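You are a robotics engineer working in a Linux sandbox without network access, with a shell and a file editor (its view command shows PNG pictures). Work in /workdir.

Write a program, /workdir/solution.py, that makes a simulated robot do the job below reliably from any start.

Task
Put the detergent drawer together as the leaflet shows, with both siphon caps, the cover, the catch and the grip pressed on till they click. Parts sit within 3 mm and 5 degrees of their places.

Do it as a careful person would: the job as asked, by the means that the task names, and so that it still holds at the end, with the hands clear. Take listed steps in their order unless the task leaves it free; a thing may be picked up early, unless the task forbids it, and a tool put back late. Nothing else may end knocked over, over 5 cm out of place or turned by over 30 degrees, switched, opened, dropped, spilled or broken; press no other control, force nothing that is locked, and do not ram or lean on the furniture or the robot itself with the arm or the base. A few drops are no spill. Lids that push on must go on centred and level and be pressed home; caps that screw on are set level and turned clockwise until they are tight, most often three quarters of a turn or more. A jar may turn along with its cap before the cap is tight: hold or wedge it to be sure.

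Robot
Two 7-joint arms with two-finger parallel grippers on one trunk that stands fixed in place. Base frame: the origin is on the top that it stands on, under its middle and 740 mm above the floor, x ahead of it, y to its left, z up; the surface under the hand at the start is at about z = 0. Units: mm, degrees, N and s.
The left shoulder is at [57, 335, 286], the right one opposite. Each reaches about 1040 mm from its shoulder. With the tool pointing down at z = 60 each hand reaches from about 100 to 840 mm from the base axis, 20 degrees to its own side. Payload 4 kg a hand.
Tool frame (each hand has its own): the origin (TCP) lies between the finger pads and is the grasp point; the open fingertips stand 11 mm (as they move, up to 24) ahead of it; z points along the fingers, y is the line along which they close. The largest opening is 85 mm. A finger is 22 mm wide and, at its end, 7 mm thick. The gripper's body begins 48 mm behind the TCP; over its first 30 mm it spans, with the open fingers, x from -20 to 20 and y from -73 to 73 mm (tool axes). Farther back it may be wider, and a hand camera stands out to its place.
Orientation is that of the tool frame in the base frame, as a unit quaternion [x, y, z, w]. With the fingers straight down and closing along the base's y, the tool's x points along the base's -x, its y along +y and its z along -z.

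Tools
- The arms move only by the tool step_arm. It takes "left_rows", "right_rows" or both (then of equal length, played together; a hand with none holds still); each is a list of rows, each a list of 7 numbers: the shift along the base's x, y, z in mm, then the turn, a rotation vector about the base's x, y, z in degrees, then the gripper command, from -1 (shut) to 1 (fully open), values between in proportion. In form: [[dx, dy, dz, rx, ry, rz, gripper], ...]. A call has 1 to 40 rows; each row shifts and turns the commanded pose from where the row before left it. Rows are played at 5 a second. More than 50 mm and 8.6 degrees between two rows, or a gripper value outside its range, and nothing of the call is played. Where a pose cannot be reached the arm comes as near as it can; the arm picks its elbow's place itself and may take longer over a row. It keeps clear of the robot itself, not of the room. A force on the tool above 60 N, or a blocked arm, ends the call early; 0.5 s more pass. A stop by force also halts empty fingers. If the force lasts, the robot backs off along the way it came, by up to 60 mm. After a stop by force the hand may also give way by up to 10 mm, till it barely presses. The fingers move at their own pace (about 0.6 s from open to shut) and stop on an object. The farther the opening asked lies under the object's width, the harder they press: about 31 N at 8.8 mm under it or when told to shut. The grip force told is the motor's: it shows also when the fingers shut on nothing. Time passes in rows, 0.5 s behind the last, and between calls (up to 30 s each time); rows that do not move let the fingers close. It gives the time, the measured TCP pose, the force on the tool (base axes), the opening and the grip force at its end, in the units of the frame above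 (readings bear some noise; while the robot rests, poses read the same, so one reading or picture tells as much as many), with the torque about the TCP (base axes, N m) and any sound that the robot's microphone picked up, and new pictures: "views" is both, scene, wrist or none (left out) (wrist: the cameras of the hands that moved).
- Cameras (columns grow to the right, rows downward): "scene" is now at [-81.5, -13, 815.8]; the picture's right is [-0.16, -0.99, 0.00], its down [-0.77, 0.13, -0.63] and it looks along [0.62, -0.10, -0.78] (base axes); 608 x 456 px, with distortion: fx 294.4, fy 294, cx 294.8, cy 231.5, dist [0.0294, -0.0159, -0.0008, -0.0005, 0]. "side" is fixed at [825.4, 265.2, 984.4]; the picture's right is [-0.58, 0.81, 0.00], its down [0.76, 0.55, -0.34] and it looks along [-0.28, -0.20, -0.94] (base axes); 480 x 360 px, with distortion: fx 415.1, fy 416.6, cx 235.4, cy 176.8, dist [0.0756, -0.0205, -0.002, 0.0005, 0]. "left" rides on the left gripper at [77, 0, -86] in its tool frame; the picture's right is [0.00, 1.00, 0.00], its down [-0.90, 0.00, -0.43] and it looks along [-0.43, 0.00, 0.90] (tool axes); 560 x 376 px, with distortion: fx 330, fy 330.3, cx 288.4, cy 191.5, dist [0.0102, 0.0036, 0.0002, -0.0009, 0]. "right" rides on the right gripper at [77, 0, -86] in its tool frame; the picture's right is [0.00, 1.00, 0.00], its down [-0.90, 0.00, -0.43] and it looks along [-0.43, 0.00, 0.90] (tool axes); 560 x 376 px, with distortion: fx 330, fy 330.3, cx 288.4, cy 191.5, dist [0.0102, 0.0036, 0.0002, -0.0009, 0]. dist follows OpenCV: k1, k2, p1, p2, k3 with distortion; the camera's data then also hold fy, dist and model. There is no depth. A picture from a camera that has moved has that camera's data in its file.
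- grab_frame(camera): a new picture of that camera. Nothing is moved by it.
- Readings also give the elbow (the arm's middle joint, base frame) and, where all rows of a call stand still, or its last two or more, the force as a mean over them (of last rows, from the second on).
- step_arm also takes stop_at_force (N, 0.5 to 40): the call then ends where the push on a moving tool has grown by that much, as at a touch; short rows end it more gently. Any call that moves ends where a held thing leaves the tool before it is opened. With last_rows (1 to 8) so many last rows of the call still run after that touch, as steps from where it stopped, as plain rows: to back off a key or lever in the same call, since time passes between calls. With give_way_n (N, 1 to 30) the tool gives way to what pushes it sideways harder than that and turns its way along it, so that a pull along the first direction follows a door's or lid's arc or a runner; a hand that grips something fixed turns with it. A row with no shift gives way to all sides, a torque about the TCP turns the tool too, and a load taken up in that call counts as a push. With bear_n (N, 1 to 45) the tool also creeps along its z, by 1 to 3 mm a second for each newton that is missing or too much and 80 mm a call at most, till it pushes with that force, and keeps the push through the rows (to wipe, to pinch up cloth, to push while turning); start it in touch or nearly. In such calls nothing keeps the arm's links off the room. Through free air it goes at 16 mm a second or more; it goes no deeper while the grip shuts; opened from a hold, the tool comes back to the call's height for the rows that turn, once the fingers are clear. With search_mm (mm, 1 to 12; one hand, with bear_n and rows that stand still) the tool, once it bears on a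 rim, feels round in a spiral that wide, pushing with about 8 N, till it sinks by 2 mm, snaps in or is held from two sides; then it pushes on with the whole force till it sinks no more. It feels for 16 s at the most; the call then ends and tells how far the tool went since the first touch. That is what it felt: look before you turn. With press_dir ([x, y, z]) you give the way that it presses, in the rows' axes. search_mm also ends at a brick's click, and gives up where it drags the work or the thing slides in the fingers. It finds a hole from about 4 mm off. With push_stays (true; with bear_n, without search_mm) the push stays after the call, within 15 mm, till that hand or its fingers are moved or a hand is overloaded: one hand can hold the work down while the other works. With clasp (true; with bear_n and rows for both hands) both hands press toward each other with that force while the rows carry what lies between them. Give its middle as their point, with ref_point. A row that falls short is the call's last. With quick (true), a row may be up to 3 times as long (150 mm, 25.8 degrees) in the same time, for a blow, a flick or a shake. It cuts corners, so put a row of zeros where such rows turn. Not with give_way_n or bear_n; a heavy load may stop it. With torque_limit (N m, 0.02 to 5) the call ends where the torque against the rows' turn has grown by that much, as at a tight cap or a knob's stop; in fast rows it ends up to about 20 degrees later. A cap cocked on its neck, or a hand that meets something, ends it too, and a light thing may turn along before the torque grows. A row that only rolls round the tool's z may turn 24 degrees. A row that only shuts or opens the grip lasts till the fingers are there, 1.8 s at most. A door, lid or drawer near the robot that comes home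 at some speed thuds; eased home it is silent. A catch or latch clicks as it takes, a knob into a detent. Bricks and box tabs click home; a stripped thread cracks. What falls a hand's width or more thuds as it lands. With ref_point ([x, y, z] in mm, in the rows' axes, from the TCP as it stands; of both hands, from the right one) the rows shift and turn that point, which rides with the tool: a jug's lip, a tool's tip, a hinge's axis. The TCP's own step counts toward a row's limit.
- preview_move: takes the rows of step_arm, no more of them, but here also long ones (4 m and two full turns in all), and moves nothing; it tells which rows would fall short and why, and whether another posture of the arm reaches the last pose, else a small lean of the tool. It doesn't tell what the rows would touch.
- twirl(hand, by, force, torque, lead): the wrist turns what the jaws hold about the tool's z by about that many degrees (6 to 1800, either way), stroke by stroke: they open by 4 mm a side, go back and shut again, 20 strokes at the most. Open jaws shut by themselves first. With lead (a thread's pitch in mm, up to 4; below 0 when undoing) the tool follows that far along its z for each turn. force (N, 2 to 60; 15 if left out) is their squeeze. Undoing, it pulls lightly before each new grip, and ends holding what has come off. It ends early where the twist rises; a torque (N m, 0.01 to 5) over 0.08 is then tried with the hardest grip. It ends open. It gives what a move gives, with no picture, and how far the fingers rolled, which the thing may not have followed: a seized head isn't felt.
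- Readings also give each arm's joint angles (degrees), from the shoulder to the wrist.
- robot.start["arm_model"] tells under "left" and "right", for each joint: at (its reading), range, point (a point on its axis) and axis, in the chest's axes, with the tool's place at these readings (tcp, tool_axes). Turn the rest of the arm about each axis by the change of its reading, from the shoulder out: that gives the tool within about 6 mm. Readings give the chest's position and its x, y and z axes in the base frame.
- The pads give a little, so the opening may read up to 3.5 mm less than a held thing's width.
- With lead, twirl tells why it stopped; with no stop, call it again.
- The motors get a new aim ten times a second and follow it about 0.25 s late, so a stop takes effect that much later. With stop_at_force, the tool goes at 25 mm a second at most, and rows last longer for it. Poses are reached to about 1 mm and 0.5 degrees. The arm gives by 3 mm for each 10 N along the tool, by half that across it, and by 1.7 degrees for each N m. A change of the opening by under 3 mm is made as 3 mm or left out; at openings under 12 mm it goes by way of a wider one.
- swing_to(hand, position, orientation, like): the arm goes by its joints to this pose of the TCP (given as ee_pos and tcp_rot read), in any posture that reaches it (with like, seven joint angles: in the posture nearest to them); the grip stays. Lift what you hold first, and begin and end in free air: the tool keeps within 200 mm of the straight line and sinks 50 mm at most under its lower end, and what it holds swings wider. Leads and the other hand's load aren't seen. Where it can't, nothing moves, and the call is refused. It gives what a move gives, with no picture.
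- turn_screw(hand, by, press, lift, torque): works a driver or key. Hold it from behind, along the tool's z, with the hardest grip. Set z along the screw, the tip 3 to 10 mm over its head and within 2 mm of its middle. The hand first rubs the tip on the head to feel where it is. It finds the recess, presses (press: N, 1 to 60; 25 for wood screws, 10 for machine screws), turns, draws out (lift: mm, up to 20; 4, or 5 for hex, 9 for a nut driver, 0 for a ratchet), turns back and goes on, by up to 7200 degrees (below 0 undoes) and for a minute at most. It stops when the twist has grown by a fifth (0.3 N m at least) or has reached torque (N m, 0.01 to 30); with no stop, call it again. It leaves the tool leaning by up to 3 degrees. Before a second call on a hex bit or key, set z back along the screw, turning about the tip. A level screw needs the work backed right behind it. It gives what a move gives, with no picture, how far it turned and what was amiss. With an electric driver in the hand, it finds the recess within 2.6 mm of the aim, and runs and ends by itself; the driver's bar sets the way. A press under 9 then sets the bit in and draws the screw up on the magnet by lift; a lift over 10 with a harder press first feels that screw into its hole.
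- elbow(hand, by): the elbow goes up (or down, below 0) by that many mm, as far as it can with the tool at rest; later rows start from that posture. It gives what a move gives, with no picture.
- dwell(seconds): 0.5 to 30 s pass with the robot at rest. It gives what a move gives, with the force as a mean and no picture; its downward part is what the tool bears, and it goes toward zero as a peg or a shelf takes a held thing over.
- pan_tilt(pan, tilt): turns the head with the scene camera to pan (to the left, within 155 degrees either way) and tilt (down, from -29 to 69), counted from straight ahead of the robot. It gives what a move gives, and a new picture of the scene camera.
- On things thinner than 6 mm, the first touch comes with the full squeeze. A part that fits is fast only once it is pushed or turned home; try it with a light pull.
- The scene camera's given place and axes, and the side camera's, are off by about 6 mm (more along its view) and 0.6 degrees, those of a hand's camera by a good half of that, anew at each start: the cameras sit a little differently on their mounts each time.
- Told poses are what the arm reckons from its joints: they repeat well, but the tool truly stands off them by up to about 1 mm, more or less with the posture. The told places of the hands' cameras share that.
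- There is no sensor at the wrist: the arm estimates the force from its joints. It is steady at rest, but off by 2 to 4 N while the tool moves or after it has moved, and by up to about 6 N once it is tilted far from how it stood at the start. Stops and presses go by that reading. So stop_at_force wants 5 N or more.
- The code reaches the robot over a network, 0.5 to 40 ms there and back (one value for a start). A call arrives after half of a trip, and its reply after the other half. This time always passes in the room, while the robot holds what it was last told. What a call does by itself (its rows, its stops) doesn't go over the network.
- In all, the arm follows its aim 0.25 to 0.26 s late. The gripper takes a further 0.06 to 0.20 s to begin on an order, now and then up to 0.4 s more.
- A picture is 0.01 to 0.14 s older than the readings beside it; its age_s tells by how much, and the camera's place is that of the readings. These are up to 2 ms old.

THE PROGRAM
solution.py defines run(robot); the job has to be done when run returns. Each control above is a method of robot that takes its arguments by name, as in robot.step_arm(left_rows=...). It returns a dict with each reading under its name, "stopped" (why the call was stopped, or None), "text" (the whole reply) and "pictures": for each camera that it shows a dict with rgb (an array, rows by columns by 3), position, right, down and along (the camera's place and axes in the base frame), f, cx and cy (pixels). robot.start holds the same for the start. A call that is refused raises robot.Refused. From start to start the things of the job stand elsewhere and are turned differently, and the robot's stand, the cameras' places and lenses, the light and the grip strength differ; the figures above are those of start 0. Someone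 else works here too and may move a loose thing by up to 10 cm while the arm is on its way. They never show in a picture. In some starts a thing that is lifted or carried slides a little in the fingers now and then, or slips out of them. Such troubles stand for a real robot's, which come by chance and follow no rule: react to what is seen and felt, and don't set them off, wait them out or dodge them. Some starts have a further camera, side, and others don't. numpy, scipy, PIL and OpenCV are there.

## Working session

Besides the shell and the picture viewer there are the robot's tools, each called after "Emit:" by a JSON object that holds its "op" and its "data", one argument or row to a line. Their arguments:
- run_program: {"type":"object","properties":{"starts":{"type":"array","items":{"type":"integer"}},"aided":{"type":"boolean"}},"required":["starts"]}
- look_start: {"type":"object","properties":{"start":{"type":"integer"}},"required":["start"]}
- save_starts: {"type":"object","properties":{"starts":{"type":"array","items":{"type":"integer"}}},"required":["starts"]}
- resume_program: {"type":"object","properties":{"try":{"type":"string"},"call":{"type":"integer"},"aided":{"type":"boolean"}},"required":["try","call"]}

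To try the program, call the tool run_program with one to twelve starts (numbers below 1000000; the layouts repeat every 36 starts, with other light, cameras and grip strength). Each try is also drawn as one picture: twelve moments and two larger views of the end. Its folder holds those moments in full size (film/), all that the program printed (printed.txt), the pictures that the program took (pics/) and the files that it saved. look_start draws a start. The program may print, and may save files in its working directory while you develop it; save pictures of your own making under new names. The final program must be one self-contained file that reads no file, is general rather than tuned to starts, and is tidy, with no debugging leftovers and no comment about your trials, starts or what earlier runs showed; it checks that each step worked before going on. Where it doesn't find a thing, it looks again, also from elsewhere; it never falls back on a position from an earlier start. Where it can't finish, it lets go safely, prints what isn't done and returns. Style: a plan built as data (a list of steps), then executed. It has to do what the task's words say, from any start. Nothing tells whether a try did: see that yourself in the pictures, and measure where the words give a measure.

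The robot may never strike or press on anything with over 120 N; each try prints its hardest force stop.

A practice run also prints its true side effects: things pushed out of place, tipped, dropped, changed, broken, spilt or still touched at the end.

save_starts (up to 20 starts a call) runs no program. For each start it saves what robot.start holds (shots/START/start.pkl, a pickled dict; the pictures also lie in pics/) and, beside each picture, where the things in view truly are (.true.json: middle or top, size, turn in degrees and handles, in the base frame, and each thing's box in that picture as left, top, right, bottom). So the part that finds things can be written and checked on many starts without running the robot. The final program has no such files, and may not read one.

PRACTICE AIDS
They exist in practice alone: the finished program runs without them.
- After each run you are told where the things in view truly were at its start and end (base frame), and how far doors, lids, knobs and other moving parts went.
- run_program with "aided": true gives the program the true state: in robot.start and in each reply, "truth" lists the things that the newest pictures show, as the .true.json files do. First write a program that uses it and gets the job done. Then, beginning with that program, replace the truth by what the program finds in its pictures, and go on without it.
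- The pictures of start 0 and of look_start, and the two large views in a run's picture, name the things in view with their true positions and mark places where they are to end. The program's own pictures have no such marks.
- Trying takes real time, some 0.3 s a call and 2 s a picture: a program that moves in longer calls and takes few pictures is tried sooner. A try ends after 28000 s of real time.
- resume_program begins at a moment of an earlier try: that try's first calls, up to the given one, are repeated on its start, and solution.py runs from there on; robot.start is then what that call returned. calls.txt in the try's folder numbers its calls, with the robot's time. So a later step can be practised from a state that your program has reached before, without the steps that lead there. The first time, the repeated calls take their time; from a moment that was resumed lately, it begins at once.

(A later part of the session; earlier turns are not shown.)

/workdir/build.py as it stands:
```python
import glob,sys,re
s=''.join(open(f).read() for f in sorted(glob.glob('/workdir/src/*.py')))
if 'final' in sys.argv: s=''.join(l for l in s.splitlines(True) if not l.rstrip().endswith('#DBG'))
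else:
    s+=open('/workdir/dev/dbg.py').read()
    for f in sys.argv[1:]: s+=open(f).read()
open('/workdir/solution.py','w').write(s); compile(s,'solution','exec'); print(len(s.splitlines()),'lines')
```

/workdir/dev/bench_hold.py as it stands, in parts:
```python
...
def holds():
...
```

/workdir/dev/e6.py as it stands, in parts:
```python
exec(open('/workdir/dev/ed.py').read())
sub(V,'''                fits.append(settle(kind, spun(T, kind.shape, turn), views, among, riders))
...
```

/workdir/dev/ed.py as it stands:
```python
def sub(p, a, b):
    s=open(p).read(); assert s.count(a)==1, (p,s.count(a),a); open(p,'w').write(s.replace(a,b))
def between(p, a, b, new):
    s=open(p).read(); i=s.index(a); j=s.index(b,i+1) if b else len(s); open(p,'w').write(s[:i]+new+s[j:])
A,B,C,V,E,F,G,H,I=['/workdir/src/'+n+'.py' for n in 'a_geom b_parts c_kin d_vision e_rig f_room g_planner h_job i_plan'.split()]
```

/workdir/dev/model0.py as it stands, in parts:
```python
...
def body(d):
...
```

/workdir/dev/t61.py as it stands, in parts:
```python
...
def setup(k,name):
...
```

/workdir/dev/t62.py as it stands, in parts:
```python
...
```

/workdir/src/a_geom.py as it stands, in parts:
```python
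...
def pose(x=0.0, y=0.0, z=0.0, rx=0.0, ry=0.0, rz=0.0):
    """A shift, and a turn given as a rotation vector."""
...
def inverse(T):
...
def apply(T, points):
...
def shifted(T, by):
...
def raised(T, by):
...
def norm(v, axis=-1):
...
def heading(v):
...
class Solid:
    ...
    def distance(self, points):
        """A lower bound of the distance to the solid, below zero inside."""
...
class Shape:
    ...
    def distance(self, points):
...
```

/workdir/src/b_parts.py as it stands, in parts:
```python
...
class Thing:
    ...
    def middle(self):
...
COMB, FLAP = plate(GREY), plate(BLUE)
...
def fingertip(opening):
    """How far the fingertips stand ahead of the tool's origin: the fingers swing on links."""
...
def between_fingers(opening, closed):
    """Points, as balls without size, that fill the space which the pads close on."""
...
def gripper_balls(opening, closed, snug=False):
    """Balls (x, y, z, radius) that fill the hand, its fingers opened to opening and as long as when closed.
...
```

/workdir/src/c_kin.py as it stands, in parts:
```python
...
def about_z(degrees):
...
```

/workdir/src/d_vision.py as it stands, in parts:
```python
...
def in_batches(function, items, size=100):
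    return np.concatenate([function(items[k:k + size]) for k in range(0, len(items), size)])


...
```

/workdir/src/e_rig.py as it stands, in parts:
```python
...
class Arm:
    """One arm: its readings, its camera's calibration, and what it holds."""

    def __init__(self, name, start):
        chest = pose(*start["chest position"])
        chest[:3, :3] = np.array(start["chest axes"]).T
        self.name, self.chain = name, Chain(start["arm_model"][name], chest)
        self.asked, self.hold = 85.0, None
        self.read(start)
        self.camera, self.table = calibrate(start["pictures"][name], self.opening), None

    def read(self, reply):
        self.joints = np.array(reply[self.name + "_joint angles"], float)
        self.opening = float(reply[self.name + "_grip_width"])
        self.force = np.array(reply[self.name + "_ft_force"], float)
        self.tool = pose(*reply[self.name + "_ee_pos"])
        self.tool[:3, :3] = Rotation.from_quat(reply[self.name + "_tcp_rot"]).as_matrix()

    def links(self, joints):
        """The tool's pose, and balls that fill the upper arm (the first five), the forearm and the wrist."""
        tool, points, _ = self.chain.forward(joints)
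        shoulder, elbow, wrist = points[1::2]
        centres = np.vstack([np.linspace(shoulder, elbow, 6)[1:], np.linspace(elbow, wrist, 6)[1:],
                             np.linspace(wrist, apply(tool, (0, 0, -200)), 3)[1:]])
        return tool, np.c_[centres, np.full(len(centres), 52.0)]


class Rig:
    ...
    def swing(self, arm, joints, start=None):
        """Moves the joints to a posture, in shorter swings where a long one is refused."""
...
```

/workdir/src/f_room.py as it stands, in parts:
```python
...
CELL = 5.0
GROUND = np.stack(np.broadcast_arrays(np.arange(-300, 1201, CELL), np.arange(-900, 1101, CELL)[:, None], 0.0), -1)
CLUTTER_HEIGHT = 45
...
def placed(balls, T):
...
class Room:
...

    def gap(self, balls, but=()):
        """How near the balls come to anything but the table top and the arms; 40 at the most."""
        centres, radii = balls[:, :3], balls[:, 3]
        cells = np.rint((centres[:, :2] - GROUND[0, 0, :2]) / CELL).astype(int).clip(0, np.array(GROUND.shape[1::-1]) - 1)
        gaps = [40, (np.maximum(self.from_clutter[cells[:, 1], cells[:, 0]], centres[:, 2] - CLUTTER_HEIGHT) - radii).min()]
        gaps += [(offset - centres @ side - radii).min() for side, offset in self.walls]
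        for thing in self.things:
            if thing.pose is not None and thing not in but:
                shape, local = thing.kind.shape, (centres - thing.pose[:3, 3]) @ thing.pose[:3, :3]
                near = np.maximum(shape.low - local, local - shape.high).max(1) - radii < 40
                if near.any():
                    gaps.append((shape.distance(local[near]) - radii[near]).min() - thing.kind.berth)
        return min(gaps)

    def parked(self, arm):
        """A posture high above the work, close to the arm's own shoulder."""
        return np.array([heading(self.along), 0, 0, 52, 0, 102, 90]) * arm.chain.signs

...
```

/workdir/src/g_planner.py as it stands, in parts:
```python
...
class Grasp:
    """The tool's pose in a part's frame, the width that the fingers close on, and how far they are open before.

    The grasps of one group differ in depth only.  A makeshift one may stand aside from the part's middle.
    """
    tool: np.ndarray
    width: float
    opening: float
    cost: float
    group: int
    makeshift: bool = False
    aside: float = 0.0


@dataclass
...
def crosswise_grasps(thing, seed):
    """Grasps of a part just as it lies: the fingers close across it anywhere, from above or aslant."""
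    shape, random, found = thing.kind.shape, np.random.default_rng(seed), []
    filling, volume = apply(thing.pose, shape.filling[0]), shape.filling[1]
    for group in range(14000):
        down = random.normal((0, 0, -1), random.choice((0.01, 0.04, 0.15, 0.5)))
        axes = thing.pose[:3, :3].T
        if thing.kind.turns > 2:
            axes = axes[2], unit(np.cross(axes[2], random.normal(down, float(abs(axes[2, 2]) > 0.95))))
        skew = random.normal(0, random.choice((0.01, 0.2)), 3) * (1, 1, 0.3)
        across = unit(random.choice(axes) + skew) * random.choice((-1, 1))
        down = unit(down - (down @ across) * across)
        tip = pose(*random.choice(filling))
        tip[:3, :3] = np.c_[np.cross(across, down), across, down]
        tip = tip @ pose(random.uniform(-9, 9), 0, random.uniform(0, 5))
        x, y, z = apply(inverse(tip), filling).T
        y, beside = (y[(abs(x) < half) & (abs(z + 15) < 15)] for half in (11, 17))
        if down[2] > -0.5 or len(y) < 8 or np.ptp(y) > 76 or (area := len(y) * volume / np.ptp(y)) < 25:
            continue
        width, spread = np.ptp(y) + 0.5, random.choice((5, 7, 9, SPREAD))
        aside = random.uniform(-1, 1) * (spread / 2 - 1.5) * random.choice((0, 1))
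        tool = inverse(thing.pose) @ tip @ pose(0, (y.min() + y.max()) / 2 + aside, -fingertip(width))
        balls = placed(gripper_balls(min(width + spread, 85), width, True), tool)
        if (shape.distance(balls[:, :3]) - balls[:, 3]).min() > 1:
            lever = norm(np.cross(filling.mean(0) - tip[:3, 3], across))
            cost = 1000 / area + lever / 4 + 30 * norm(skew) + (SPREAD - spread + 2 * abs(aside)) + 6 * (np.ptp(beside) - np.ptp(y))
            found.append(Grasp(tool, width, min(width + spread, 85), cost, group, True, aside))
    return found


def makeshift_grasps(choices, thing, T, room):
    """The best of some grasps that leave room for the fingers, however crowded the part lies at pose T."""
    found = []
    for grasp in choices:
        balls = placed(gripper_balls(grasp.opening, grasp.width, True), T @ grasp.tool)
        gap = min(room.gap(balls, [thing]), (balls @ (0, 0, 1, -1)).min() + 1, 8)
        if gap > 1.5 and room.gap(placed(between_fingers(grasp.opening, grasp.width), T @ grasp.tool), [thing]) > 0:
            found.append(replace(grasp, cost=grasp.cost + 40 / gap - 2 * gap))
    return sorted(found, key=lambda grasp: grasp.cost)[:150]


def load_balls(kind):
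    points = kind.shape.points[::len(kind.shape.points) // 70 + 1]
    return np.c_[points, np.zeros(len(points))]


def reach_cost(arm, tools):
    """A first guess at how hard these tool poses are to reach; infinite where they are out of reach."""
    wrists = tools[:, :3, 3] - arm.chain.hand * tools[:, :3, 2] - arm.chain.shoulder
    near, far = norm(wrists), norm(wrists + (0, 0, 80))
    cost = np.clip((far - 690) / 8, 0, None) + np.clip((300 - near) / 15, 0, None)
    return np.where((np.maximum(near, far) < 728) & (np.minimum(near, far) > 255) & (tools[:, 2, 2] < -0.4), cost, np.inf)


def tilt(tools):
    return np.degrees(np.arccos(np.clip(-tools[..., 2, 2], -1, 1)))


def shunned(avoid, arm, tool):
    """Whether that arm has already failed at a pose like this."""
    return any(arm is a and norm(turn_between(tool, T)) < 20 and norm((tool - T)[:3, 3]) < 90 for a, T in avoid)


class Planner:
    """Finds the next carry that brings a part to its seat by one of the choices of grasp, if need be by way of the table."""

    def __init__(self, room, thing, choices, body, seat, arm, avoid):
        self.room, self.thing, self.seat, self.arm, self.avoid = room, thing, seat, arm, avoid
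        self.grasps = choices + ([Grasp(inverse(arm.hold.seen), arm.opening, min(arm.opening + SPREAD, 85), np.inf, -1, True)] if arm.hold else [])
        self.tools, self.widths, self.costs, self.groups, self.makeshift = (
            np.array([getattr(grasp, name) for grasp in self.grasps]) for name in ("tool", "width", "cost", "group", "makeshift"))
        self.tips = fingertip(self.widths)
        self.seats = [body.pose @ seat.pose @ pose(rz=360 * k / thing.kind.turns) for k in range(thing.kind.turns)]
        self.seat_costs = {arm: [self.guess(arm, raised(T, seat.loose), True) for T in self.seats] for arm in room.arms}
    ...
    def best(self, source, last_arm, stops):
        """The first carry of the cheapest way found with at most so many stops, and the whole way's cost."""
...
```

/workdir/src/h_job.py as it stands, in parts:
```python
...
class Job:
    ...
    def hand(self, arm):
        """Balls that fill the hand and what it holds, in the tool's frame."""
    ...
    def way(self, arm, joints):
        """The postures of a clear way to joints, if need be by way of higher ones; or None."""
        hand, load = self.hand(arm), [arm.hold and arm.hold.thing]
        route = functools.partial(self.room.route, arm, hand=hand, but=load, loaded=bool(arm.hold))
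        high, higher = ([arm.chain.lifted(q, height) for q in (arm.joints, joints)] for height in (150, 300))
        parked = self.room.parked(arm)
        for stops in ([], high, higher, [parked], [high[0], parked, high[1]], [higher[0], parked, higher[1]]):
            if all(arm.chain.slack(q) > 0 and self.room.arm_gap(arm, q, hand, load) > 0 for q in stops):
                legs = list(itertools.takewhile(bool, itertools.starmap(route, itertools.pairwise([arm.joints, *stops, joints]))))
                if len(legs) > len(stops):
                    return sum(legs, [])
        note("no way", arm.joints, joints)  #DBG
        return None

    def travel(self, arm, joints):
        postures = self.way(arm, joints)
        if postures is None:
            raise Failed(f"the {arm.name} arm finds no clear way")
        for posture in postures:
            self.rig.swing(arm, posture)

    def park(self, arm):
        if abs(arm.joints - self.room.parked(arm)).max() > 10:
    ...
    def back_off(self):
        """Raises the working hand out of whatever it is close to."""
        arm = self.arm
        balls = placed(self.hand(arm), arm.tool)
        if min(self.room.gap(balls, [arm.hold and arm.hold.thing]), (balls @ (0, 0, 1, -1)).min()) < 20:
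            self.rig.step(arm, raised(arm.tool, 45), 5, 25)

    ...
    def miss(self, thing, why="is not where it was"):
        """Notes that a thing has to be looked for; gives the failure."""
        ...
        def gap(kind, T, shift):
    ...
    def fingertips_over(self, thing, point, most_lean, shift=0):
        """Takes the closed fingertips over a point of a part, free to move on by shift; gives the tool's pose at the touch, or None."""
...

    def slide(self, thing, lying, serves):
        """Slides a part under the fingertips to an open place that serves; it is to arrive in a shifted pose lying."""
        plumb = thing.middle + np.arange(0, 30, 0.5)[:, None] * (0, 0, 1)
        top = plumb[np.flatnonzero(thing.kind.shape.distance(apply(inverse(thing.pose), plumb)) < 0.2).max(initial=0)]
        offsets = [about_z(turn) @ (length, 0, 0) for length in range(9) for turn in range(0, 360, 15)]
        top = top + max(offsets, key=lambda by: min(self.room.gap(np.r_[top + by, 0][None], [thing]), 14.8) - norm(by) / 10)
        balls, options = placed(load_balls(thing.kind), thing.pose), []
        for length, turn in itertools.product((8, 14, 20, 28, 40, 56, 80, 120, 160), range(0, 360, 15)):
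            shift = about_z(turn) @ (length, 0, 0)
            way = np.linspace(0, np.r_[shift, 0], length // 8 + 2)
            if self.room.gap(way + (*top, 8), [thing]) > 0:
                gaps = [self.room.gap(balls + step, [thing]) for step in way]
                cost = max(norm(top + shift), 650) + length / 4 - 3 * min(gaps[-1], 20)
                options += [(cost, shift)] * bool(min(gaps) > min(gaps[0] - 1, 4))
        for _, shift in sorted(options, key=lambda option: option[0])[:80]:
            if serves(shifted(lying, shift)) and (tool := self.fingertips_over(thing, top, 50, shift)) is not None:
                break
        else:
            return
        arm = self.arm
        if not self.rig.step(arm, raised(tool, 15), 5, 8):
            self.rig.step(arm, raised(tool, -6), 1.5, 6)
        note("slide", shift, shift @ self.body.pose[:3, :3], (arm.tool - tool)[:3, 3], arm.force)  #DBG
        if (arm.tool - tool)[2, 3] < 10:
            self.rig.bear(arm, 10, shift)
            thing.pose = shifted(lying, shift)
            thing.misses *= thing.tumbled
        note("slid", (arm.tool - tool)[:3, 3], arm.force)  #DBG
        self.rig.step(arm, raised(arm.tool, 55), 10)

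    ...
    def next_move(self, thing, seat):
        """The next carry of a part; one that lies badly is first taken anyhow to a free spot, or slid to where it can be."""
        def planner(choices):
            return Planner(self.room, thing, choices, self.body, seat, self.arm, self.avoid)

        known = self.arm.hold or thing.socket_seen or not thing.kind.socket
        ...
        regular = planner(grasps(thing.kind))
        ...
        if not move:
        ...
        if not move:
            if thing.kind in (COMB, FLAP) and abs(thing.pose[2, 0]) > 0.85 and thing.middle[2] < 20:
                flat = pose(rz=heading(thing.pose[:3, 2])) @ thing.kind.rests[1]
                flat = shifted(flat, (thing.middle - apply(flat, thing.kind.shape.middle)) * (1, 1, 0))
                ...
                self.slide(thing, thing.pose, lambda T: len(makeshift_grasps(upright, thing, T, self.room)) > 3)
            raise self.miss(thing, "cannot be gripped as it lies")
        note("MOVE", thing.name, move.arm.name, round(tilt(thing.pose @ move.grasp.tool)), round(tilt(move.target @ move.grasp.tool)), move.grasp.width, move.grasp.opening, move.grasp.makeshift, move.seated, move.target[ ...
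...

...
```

```bash
cd /workdir && cat > dev/t63.py <<'EOF'
exec(open('/workdir/dev/t61.py').read().split("def one")[0])
job,th,seat,r,i,c,L=setup(int(sys.argv[1]),sys.argv[2]); print(c,th.middle)
ch=crosswise_grasps(th,0); print(len(ch))
up=[g for g in ch if tilt(th.pose@g.tool)<5 and g.opening>g.width+6]; print(len(up)); up=sorted(up,key=lambda g:g.cost)[:200]
print([(round(g.cost),round(g.width),round(g.opening-g.width),round((th.pose@g.tool@pose(z=fingertip(g.width)))[2,3])) for g in up[::10]])
def serves(T):
    n=len(makeshift_grasps(up,th,T,job.room)); print(apply(inverse(job.body.pose)@T,th.kind.shape.middle).round(),n); return n>3
fo=job.fingertips_over
def f(*a): x=fo(*a); print('  tips',apply(inverse(job.body.pose),a[1]),x is not None); return x
job.fingertips_over=f; job.go=lambda *a:None
def step(arm,goal,*a): arm.tool=goal
job.rig.step=step; job.rig.bear=lambda *a:None
job.slide(th,th.pose,serves)
EOF
python dev/t63.py 6 "release catch" | head -40
```

```text
[ 19.31 -39.42   0.  ] [541.79 148.26  13.49]
6669
2896
[(5, 24, 14, 9), (6, 24, 14, 6), (6, 24, 14, 10), (6, 24, 14, 6), (6, 24, 14, 9), (6, 24, 14, 14), (6, 24, 14, 10), (6, 24, 14, 1), (7, 24, 14, 11), (7, 24, 14, 7), (7, 24, 14, 6), (7, 24, 14, 12), (7, 24, 14, 8), (8, 24, 14, 2), (8, 24, 14, 13), (8, 24, 14, 15), (8, 24, 14, 4), (9, 24, 14, 10), (9, 24, 14, 15), (9, 24, 14, 15)]
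[ 14. -34.  14.] 0
[ 15. -32.  14.] 0
[ 12. -35.  14.] 0
[ 17. -32.  14.] 0
[ 12. -37.  14.] 0
[ 20. -31.  14.] 0
[ 11. -39.  14.] 0
[ 22. -32.  14.] 0
[ 12. -41.  14.] 0
[ 23. -33.  14.] 0
[ 12. -43.  14.] 0
[ 25. -34.  14.] 0
[ 14. -45.  14.] 0
[ 26. -36.  14.] 0
[ 15. -46.  14.] 0
[ 27. -38.  14.] 0
[ 17. -47.  14.] 0
[ 27. -40.  14.] 0
[ 19. -47.  14.] 0
[ 27. -42.  14.] 0
[ 21. -47.  14.] 0
[ 26. -44.  14.] 0
[ 23. -46.  14.] 0
[ 25. -45.  14.] 0
[ 10. -29.  14.] 0
[ 13. -27.  14.] 0
[  7. -32.  14.] 0
[ 16. -26.  14.] 0
[  6. -35.  14.] 0
[ 20. -25.  14.] 0
[  5. -39.  14.] 0
[ 23. -26.  14.] 0
[  6. -43.  14.] 0
[ 27. -27.  14.] 0
[  7. -46.  14.] 0
[ 29. -30.  14.] 0
```

```bash
cd /workdir && cat > /tmp/e.py <<'EOF'
exec(open('/workdir/dev/ed.py').read())
between(H,"    def slide(self, thing, lying, serves):","        arm = self.arm\n        if not self.rig.step(arm, raised(tool, 15), 5, 8):",'''    def slide(self, thing, planner, choices):
        """Slides a part under the fingertips: a plate to where planner can use it, else to where some of the grasps have room."""
        top, shifts = free_slides(thing, self.room)
        if thing.kind in (COMB, FLAP) and abs(thing.pose[2, 0]) > 0.85 and thing.middle[2] < 20:
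            lying = pose(rz=heading(thing.pose[:3, 2])) @ thing.kind.rests[1]
            lying = shifted(lying, (thing.middle - apply(lying, thing.kind.shape.middle)) * (1, 1, 0))
            shifts = (shift for shift in shifts if norm(shift) > 35 and planner.best(shifted(lying, shift), self.arm, 1)[0])
        else:
            lying, shifts = thing.pose, roomiest(shifts, choices, thing, self.room) if thing.tumbled else []
        for shift in shifts:
            if (tool := self.fingertips_over(thing, top, 50, shift)) is not None:
                break
        else:
            return
''')
between(H,"            if thing.kind in (COMB, FLAP) and abs(thing.pose[2, 0]) > 0.85 and thing.middle[2] < 20:\n                flat =",'            raise self.miss(thing, "cannot','''            self.slide(thing, regular, choices)
''')
sub(G,'''def load_balls(kind):
    points = kind.shape.points[::len(kind.shape.points) // 70 + 1]
    return np.c_[points, np.zeros(len(points))]
''','''def load_balls(kind):
    points = kind.shape.points[::len(kind.shape.points) // 70 + 1]
    return np.c_[points, np.zeros(len(points))]


def free_slides(thing, room):
    """A point on a part's top for the fingertips, and the shifts by which it can be slid, first those to open places in reach."""
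    plumb = thing.middle + np.arange(0, 30, 0.5)[:, None] * (0, 0, 1)
    top = plumb[np.flatnonzero(thing.kind.shape.distance(apply(inverse(thing.pose), plumb)) < 0.2).max(initial=0)]
    ways = [about_z(turn)[:, 0] for turn in range(0, 360, 15)]
    top = top + max((length * way for length in range(9) for way in ways),
                    key=lambda by: min(room.gap(np.r_[top + by, 0][None], [thing]), 14.8) - norm(by) / 10)
    balls, options = placed(load_balls(thing.kind), raised(thing.pose, 2.5)), []
    for length, way in itertools.product((8, 14, 20, 28, 40, 56, 80, 120, 160), ways):
        steps = np.linspace(0, np.r_[length * way, 0], length // 8 + 2)
        if room.gap(steps + (*top, 8), [thing]) > 0:
            gaps = [room.gap(balls + step, [thing]) for step in steps]
            if min(gaps) > min(gaps[0] - 1, 4):
                options.append((max(norm(top + length * way), 650) + length / 4 - 3 * min(gaps[-1], 20), length * way))
    return top, [shift for _, shift in sorted(options, key=lambda option: option[0])]


def roomiest(shifts, choices, thing, room):
    """Those shifts of a part after which grasps from straight above have room, the best first."""
    upright = [grasp for grasp in choices if tilt(thing.pose @ grasp.tool) < 3 and 6 < grasp.opening - grasp.width < 8]
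    upright = sorted(upright, key=lambda grasp: grasp.cost)[:400:3]
    options = []
    for shift in shifts[:120]:
        if costs := [grasp.cost for grasp in makeshift_grasps(upright, thing, shifted(thing.pose, shift), room)]:
            options.append((np.mean((costs + [80] * 4)[:5]) + norm(shift) / 8, shift))
    return [shift for _, shift in sorted(options, key=lambda option: option[0])[:25]]
''')
EOF
python /tmp/e.py && OMP_NUM_THREADS=1 timeout 578 python dev/t62.py
```

```text
('release catch', 2, '31.74', 0, [-89.0, -22.0, 0.0], '', [('NONE', 16)], 16)
('release catch', 3, '31.75', 0, [16.0, 17.0, 0.0], '', [('NONE', 21)], 21)
('release catch', 5, '31.77', 0, [95.0, 46.0, 0.0], '', [('way', True, 'left', 0), ('shift', [-6.0, -13.0, 0.0]), ('NONE', 18), ('ok', 0, 23, 5, 32)], 33)
('release catch', 6, '31.78', 2, [19.0, -39.0, 0.0], '', [('NONE', 21)], 21)
('release catch', 9, '31.81', 1, [102.0, 38.0, 0.0], 55, [('way', True, 'left', 20), ('shift', [-12.0, -7.0, -0.0]), ('NONE', 27), ('way', True, 'left', 20), ('shift', [7.0, -4.0, 0.0]), ('NONE', 56)], 56)
('release catch', 10, '31.82', 2, [30.0, -23.0, 0.0], '', [('NONE', 21)], 21)
('release catch', 12, '28.53', 0, [82.0, 14.0, 0.0], '', [('NONE', 20)], 20)
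('release catch', 13, '28.54', 2, [34.0, 40.0, 0.0], '', [('way', True, 'left', 0), ('shift', [-7.0, -4.0, -0.0]), ('NONE', 15), ('ok', 1, 24, 7, 35)], 29)
('release catch', 15, '28.57', 1, [24.0, 40.0, 0.0], -179, [('NONE', 19)], 19)
('release catch', 19, '28.63', 2, [95.0, 18.0, 0.0], '', [('way', True, 'left', 0), ('shift', [-1.0, 14.0, -0.0]), ('NONE', 10), ('ok', 1, 24, 7, 28)], 23)
('second siphon cap', 2, '31.74', 1, [18.0, -44.0, 0.0], -2, [('way', True, 'left', 0), ('shift', [0.0, 14.0, 0.0]), ('NONE', 18), ('ok', 0, 14, 7, 26)], 34)
('second siphon cap', 3, '31.75', 0, [-108.0, 41.0, 0.0], '', [('NONE', 11)], 11)
('second siphon cap', 6, '31.78', 1, [71.0, -48.0, 0.0], -178, [('NONE', 15)], 15)
('second siphon cap', 7, '31.79', 1, [-56.0, 28.0, 0.0], -70, [('NONE', 15)], 15)
('second siphon cap', 12, '28.53', 0, [67.0, 11.0, 0.0], '', [('way', True, 'right', 10), ('shift', [18.0, 22.0, -0.0]), ('NONE', 11), ('ok', 6, 18, 5, 15)], 20)
('second siphon cap', 13, '28.54', 0, [-14.0, 14.0, 0.0], '', [('way', True, 'left', 0), ('shift', [-20.0, -1.0, -0.0]), ('NONE', 10), ('ok', 2, 18, 9, 22)], 20)
('second siphon cap', 15, '28.57', 1, [-65.0, 19.0, 0.0], -163, [('NONE', 22)], 22)
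('second siphon cap', 17, '28.59', 1, [-68.0, 26.0, 0.0], 76, [('NONE', 23)], 23)
('second siphon cap', 19, '28.63', 1, [-57.0, 47.0, 0.0], 166, [('NONE', 22)], 22)
('second siphon cap', 21, '28.65', 1, [-63.0, 46.0, 0.0], -18, [('NONE', 20)], 20)
```

```bash
cd /workdir && cat > dev/t63.py <<'EOF'
exec(open('/workdir/dev/t61.py').read().split("def one")[0])
for k in sys.argv[2].split(','):
    job,th,seat,r,i,c,L=setup(int(k),sys.argv[1]); Bi=inverse(job.body.pose); print('==',k,c.round(),i)
    ch=crosswise_grasps(th,0)
    up=[g for g in ch if tilt(th.pose@g.tool)<3 and 6<g.opening-g.width<8]; print(len(ch),len(up))
    top,sh=free_slides(th,job.room); print('top',apply(Bi,top),len(sh),[tuple((Bi[:3,:3]@s)[:2].round().astype(int).tolist()) for s in sh[:400:8]])
    ro=roomiest(sh,ch,th,job.room); print('roomy',[tuple((Bi[:3,:3]@s)[:2].round().astype(int).tolist()) for s in ro])
    job.go=lambda *a:None
    print([job.fingertips_over(th,top,50,s) is not None for s in ro[:5]])
    print('hand gap',[round(job.room.gap(placed(gripper_balls(0,0,True),pose(*top,rz=y)@pose(ry=180)@pose(z=-fingertip(0))),[th]),1) for y in range(0,180,30)])
EOF
python dev/t63.py "release catch" 6,3,10,12,2 & python dev/t63.py "second siphon cap" 3,6,7,15,19 > /tmp/o2; wait; cat /tmp/o2
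```

```text
== 6 [ 19. -39.   0.] 2
6669 690
top [ 19.31 -39.42  23.2 ] 54 [(-6, 6), (-8, -2), (8, 0), (-7, 12), (7, 12), (0, 20), (-27, -7)]
roomy []
[]
hand gap [np.float64(-2.2), np.float64(2.2), np.float64(2.8), np.float64(-1.9), np.float64(-3.2), np.float64(-3.1)]
== 3 [16. 17.  0.] 0
6697 697
top [18.45 16.52 23.2 ] 30 [(2, 8), (10, 10), (17, 10), (0, 20)]
roomy []
[]
hand gap [np.float64(1.8), np.float64(1.3), np.float64(1.3), np.float64(1.7), np.float64(1.7), np.float64(1.7)]
== 10 [ 30. -23.   0.] 2
6737 701
top [ 28.21 -23.62  23.2 ] 45 [(-4, -7), (-4, 7), (-14, 3), (-20, 4), (-11, 9), (-12, -25)]
roomy [(-2, -8), (-17, -11)]
[False, False]
hand gap [np.float64(-5.6), np.float64(-7.1), np.float64(-10.8), np.float64(-10.8), np.float64(-10.8), np.float64(-10.5)]
== 12 [82. 14.  0.] 0
6644 692
top [84.39 16.32 23.2 ] 32 [(-1, 8), (9, 11), (20, 2), (-1, 14)]
roomy []
[]
hand gap [np.float64(2.0), np.float64(2.9), np.float64(2.2), np.float64(1.3), np.float64(1.3), np.float64(1.0)]
== 2 [-89. -22.   0.] 0
6638 720
top [-89.14 -22.39  23.2 ] 24 [(-7, 4), (-2, -8), (0, -14)]
roomy []
[]
hand gap [np.float64(-0.9), np.float64(-6.7), np.float64(-9.6), np.float64(-8.9), np.float64(-9.6), np.float64(-6.7)]
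== 3 [-108.   41.    0.] 0
6771 719
top [-103.65   47.75   43.05] 3 [(6, 6)]
roomy []
[]
hand gap [np.float64(0.1), np.float64(-0.0), np.float64(0.0), np.float64(0.2), np.float64(-0.1), np.float64(-0.1)]
== 6 [ 71. -48.   0.] 1
13000 1352
top [ 71.61 -46.5   22.07] 34 [(0, 8), (0, 14), (6, 19), (8, 27), (13, -4)]
roomy []
[]
hand gap [np.float64(-1.2), np.float64(1.2), np.float64(1.3), np.float64(-1.0), np.float64(-2.3), np.float64(-2.2)]
== 7 [-56.  28.   0.] 1
12972 1293
top [-55.87  28.13  22.07] 20 [(-7, -3), (-3, 7), (-9, 11)]
roomy []
[]
hand gap [np.float64(5.6), np.float64(5.4), np.float64(1.3), np.float64(1.3), np.float64(5.5), np.float64(6.1)]
== 15 [-65.  19.   0.] 1
12991 1354
top [-65.3   19.31  22.07] 10 [(8, 3), (5, 6)]
roomy []
[]
hand gap [np.float64(1.3), np.float64(1.3), np.float64(3.3), np.float64(3.2), np.float64(4.2), np.float64(1.3)]
== 19 [-57.  47.   0.] 1
12967 1294
top [-57.92  46.56  22.07] 6 [(1, -8)]
roomy []
[]
hand gap [np.float64(1.0), np.float64(1.7), np.float64(1.2), np.float64(2.2), np.float64(3.4), np.float64(2.1)]
```

```bash
cd /workdir && cat > /tmp/e.py <<'EOF'
exec(open('/workdir/dev/ed.py').read())
between(F,"    def gap(self, balls, but=()):","    def parked(self, arm):",'''    def gaps(self, balls, but=()):
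        """How near each ball comes to anything but the table top and the arms; 40 at the most."""
        centres, radii = balls[:, :3], balls[:, 3]
        cells = np.rint((centres[:, :2] - GROUND[0, 0, :2]) / CELL).astype(int).clip(0, np.array(GROUND.shape[1::-1]) - 1)
        gaps = np.maximum(self.from_clutter[cells[:, 1], cells[:, 0]], centres[:, 2] - CLUTTER_HEIGHT)
        for side, offset in self.walls:
            gaps = np.minimum(gaps, offset - centres @ side)
        for thing in self.things:
            if thing.pose is not None and thing not in but:
                shape, local = thing.kind.shape, (centres - thing.pose[:3, 3]) @ thing.pose[:3, :3]
                near = np.maximum(shape.low - local, local - shape.high).max(1) - radii < 40
                if near.any():
                    gaps[near] = np.minimum(gaps[near], shape.distance(local[near]) - thing.kind.berth)
        return np.minimum(gaps - radii, 40)

    def gap(self, balls, but=()):
        return self.gaps(balls, but).min()

''')
between(G,"def makeshift_grasps(choices","def load_balls",'''def makeshift_grasps(choices, thing, T, room):
    """The best of some grasps that leave room for the fingers, however crowded the part lies at pose T."""
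    def hand_gaps(some):
        balls = np.vstack([placed(grasp.hand, T) for grasp in some])
        return np.minimum(room.gaps(balls, [thing]), balls @ (0, 0, 1, -1) + 1).reshape(len(some), -1).min(1).clip(None, 8)

    found = [replace(grasp, cost=grasp.cost + 40 / gap - 2 * gap) for grasp, gap in zip(choices, in_batches(hand_gaps, choices, 30)) if gap > 1.5]
    found = (grasp for grasp in sorted(found, key=lambda grasp: grasp.cost)
             if room.gap(placed(between_fingers(grasp.opening, grasp.width), T @ grasp.tool), [thing]) > 0)
    return list(itertools.islice(found, 150))


''')
sub(G,"    aside: float = 0.0\n","    aside: float = 0.0\n    hand: np.ndarray = None\n")
sub(G,"A makeshift one may stand aside from the part's middle.","A makeshift one may stand aside from the part's middle,\n    and has the balls that fill its hand.")
sub(G,"cost, group, True, aside))","cost, group, True, aside, balls))")
sub(G,'''    upright = [grasp for grasp in choices if tilt(thing.pose @ grasp.tool) < 3 and 6 < grasp.opening - grasp.width < 8]
    upright = sorted(upright, key=lambda grasp: grasp.cost)[:400:3]
''','''    upright = [grasp for grasp in choices if tilt(thing.pose @ grasp.tool) < 8 and grasp.opening - grasp.width < 8 and grasp.cost < 40][:800]
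''')
sub(G,"    for shift in shifts[:120]:","    for shift in shifts[:120] if upright else ():")
sub(V,"for k in range(0, len(items), size)])","for k in range(0, len(items), size)] or [[]])")
sub(G,"    for shift in shifts[:120] if upright else ():","    for shift in shifts[:120]:")
EOF
python /tmp/e.py; time (python dev/t63.py "release catch" 6,3,10,12,2 & python dev/t63.py "second siphon cap" 3,6,7,15,19 > /tmp/o2; wait; cat /tmp/o2)
```

```text
== 6 [ 19. -39.   0.] 2
6669 690
top [ 19.31 -39.42  23.2 ] 54 [(-6, 6), (-8, -2), (8, 0), (-7, 12), (7, 12), (0, 20), (-27, -7)]
roomy [(-27, 8), (-2, 8), (-4, 7), (-12, 7), (-19, 6), (0, 8), (-28, 1), (-17, 10), (4, 7), (-20, 0), (-38, 11), (2, 8), (-14, 14), (-24, 15), (-40, 1), (-6, 6), (-19, -5), (-13, 4), (6, 6)]
[True, True, True, True, True]
hand gap [np.float64(-2.2), np.float64(2.2), np.float64(2.8), np.float64(-1.9), np.float64(-3.2), np.float64(-3.1)]
== 3 [16. 17.  0.] 0
6697 697
top [18.45 16.52 23.2 ] 30 [(2, 8), (10, 10), (17, 10), (0, 20)]
roomy [(10, 17), (14, 14), (7, 12)]
[True, True, True]
hand gap [np.float64(1.8), np.float64(1.3), np.float64(1.3), np.float64(1.7), np.float64(1.7), np.float64(1.7)]
== 10 [ 30. -23.   0.] 2
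6737 701
top [ 28.21 -23.62  23.2 ] 45 [(-4, -7), (-4, 7), (-14, 3), (-20, 4), (-11, 9), (-12, -25)]
roomy [(-40, -3), (-27, -9), (-38, -13), (-19, -6), (-17, -11), (-2, -8), (-56, -4), (1, -8), (-12, -8), (-9, -11)]
[False, False, False, False, False]
hand gap [np.float64(-5.6), np.float64(-7.1), np.float64(-10.8), np.float64(-10.8), np.float64(-10.8), np.float64(-10.5)]
== 12 [82. 14.  0.] 0
6644 692
top [84.39 16.32 23.2 ] 32 [(-1, 8), (9, 11), (20, 2), (-1, 14)]
roomy [(8, 18), (13, 15), (2, 14), (6, 13), (-1, 14), (18, 22), (3, 20), (23, 16), (12, 26), (16, 12), (-2, 20), (-1, 8)]
[True, True, True, True, True]
hand gap [np.float64(2.0), np.float64(2.9), np.float64(2.2), np.float64(1.3), np.float64(1.3), np.float64(1.0)]
== 2 [-89. -22.   0.] 0
6638 720
top [-89.14 -22.39  23.2 ] 24 [(-7, 4), (-2, -8), (0, -14)]
roomy [(0, -8), (-2, -8), (-10, -10)]
[False, False, False]
hand gap [np.float64(-0.9), np.float64(-6.7), np.float64(-9.6), np.float64(-8.9), np.float64(-9.6), np.float64(-6.7)]
== 3 [-108.   41.    0.] 0
6771 719
top [-103.65   47.75   43.05] 3 [(6, 6)]
roomy []
[]
hand gap [np.float64(0.1), np.float64(-0.0), np.float64(0.0), np.float64(0.2), np.float64(-0.1), np.float64(-0.1)]
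== 6 [ 71. -48.   0.] 1
13000 1352
top [ 71.61 -46.5   22.07] 34 [(0, 8), (0, 14), (6, 19), (8, 27), (13, -4)]
roomy [(10, 17), (6, 19), (14, 14), (4, 13), (0, 14), (20, 19), (-3, 14), (0, 20), (25, 13), (-5, 19), (7, 12), (10, 10), (18, 10), (15, 24)]
[True, True, True, True, True]
hand gap [np.float64(-1.2), np.float64(1.2), np.float64(1.3), np.float64(-1.0), np.float64(-2.3), np.float64(-2.2)]
== 7 [-56.  28.   0.] 1
12972 1293
top [-55.87  28.13  22.07] 20 [(-7, -3), (-3, 7), (-9, 11)]
roomy [(6, 5), (-8, -1), (3, 8), (5, 7), (-8, 1), (8, -3), (-8, 3), (-7, -3)]
[True, True, True, True, True]
hand gap [np.float64(5.6), np.float64(5.4), np.float64(1.3), np.float64(1.3), np.float64(5.5), np.float64(6.1)]
== 15 [-65.  19.   0.] 1
12991 1354
top [-65.3   19.31  22.07] 10 [(8, 3), (5, 6)]
roomy [(5, 6), (7, 4)]
[True, True]
hand gap [np.float64(1.3), np.float64(1.3), np.float64(3.3), np.float64(3.2), np.float64(4.2), np.float64(1.3)]
== 19 [-57.  47.   0.] 1
12967 1294
top [-57.92  46.56  22.07] 6 [(1, -8)]
roomy []
[]
hand gap [np.float64(1.0), np.float64(1.7), np.float64(1.2), np.float64(2.2), np.float64(3.4), np.float64(2.1)]
real	2m44.145s
user	5m10.262s
sys	0m0.831s
```

```bash
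cd /workdir && cat > /tmp/e.py <<'EOF'
exec(open('/workdir/dev/ed.py').read())
sub(H,'''"""The postures of a clear way to joints, if need be by way of higher ones; or None."""''','''"""The postures of a clear way to joints, if need be by way of higher ones or back along the arm's trail; or None."""''')
sub(H,'''        for stops in ([], high, higher, [parked], [high[0], parked, high[1]], [higher[0], parked, higher[1]]):
''','''        retraced = [[*arm.trail[:count], parked] for count in (3, 6, 12) if count < 2 * len(arm.trail)]
        for stops in ([], high, higher, [parked], [high[0], parked, high[1]], [higher[0], parked, higher[1]], *retraced):
''')
sub(H,'''        for posture in postures:
            self.rig.swing(arm, posture)
''','''        for posture in postures:
            arm.trail = [arm.joints, *arm.trail[:11]]
            self.rig.swing(arm, posture)
''')
sub(E,"self.asked, self.hold = 85.0, None","self.asked, self.hold, self.trail = 85.0, None, []")
sub(E,'''"""One arm: its readings, its camera's calibration, and what it holds."""''','''"""One arm: its readings, its camera's calibration, what it holds, and the postures that it has last come through."""''')
EOF
python /tmp/e.py; grep -n -B12 -A3 "no way" runs/036_start2/log.txt | grep -v "(view" | head -60 | cut -c1-200; python build.py dev/drop7.py
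```

```text
65-[124 289s] measure 0.93 0.83 2757 [-0.07 -0.02 -0.4 ] [ 0.23  0.35 -0.01] -1.38
67-[127 294s]    TRUE 25 siphon cap tool [-0.21 -0.29 -1.25] world [0.34 0.04 1.26] tilt 90 88 down [ 0.13 -0.03  0.99]
68-[131 298s]    TRUE 26 siphon cap tool [-0.58 -0.15 -1.13] world [0.12 0.74 1.04] tilt 92 90 down [-0.14 -0.02  0.99]
69-[131 298s] in hand 0.91 234 40.0 [-2.99 -0.01 -0.11] [ 0.15 15.05 -0.18]
70-[134 304s] set down [ 0.78  0.34 -1.39] [-0.1 -0.7  0.6]
71-[138 307s] detect first siphon cap [(0.8, 70, array([201., 149.,   9.])), (0.8, 68, array([201., 149.,   9.])), (0.77, 63, array([201., 149.,   9.]))]
73-[144 316s] sight first siphon cap 0.95 275 [ 0.65  0.88 -0.  ] [-0.    0.19  0.56]
75-[144 316s] hole 0.59
76-[144 316s] MOVE first siphon cap right 60 30 17.8 31.8 False True [299.58 143.56   2.89]
77:[145 323s] no way [ 64.2  58.   -1.   65.1 -13.8  78.5 -83.3] [  89.58   71.73  -42.74   89.7    82.22  103.52 -164.81]
78-[145 323s] TROUBLE the right arm finds no clear way
79-[146 327s] MOVE first siphon cap right 37 52 17.8 31.8 False False [200. 150.   0.]
80-[152 342s] sight first siphon cap 0.88 227 [-0.6   1.6   0.12] [-0.    0.05  0.46]
82-[156 347s] gripped 17.1 17.8 [0.74 0.22 0.24] [-2.8  0.1 -0.2]
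83-[160 350s]    TRUE 30 siphon cap tool [ 0.11 -0.77  0.24] world [ 0.22  0.78 -0.13] tilt 90 90 down [-0.6 -0.   0.8]
84-[166 363s]    TRUE 31 siphon cap tool [0.52 0.12 0.54] world [ 0.14  0.09 -0.74] tilt 0 0 down [ 0.79 -0.    0.61]
85-[166 363s] in hand 0.88 150 17.1 [0.1  0.02 0.69] [-0.02 -0.02  0.02]
86-[169 370s] set down [-0.71  0.78 -0.13] [-2.7 -1.   1.3]
87-[171 373s] MOVE first siphon cap right 0 0 17.8 31.8 False True [299.58 143.56   2.89]
88:[171 373s] no way [ 87.6  67.6 -38.1  74.2  68.7 100.9  23.9] [73.57 38.23 -0.03 92.04  0.03 49.73 76.39]
89-[171 373s] TROUBLE the right arm finds no clear way
90-[171 373s] MOVE first siphon cap right 0 0 17.8 31.8 False True [299.58 143.56   2.89]
91:[171 373s] no way [ 87.6  67.6 -38.1  74.2  68.7 100.9  23.9] [  73.56   38.21   -0.03   92.07    0.03   49.72 -103.6 ]
92-[171 373s] TROUBLE the right arm finds no clear way
93-[171 373s] MOVE first siphon cap right 0 0 17.8 31.8 False True [299.58 143.56   2.89]
94:[171 373s] no way [ 87.6  67.6 -38.1  74.2  68.7 100.9  23.9] [73.57 38.23 -0.03 92.03  0.03 49.73 46.4 ]
95-[171 373s] TROUBLE the right arm finds no clear way
96-[171 373s] RESULT FAIL first siphon cap the right arm finds no clear way [-187.59   38.46   20.18] [-0.  0.  1.]
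97:[171 373s] no way [ 87.6  67.6 -38.1  74.2  68.7 100.9  23.9] [  0.   0.  -0.  52.  -0. 102. -90.]
98:[171 373s] no way [ 87.6  67.6 -38.1  74.2  68.7 100.9  23.9] [  0.   0.  -0.  52.  -0. 102. -90.]
99:[171 373s] no way [ 87.6  67.6 -38.1  74.2  68.7 100.9  23.9] [  0.   0.  -0.  52.  -0. 102. -90.]
100:[171 373s] no way [ 87.6  67.6 -38.1  74.2  68.7 100.9  23.9] [  0.   0.  -0.  52.  -0. 102. -90.]
101:[171 373s] no way [ 87.6  67.6 -38.1  74.2  68.7 100.9  23.9] [  0.   0.  -0.  52.  -0. 102. -90.]
102:[171 373s] no way [ 87.6  67.6 -38.1  74.2  68.7 100.9  23.9] [  0.   0.  -0.  52.  -0. 102. -90.]
103-[177 391s] sight second siphon cap 0.98 286 [ 0.85 -0.97  0.32] [-0.32 -0.09 -0.21]
105-[177 391s] hole 0.04
2198 lines
```

```bash
cd /workdir && cat > /tmp/e.py <<'EOF'
exec(open('/workdir/dev/ed.py').read())
sub(H,'''        for posture in postures:
            arm.trail = [arm.joints, *arm.trail[:11]]
''','''        arm.trail = [*postures[::-1], arm.joints, *arm.trail][:12]
        for posture in postures:
''')
EOF
python /tmp/e.py; python build.py dev/drop7.py
```

```text
2198 lines
```

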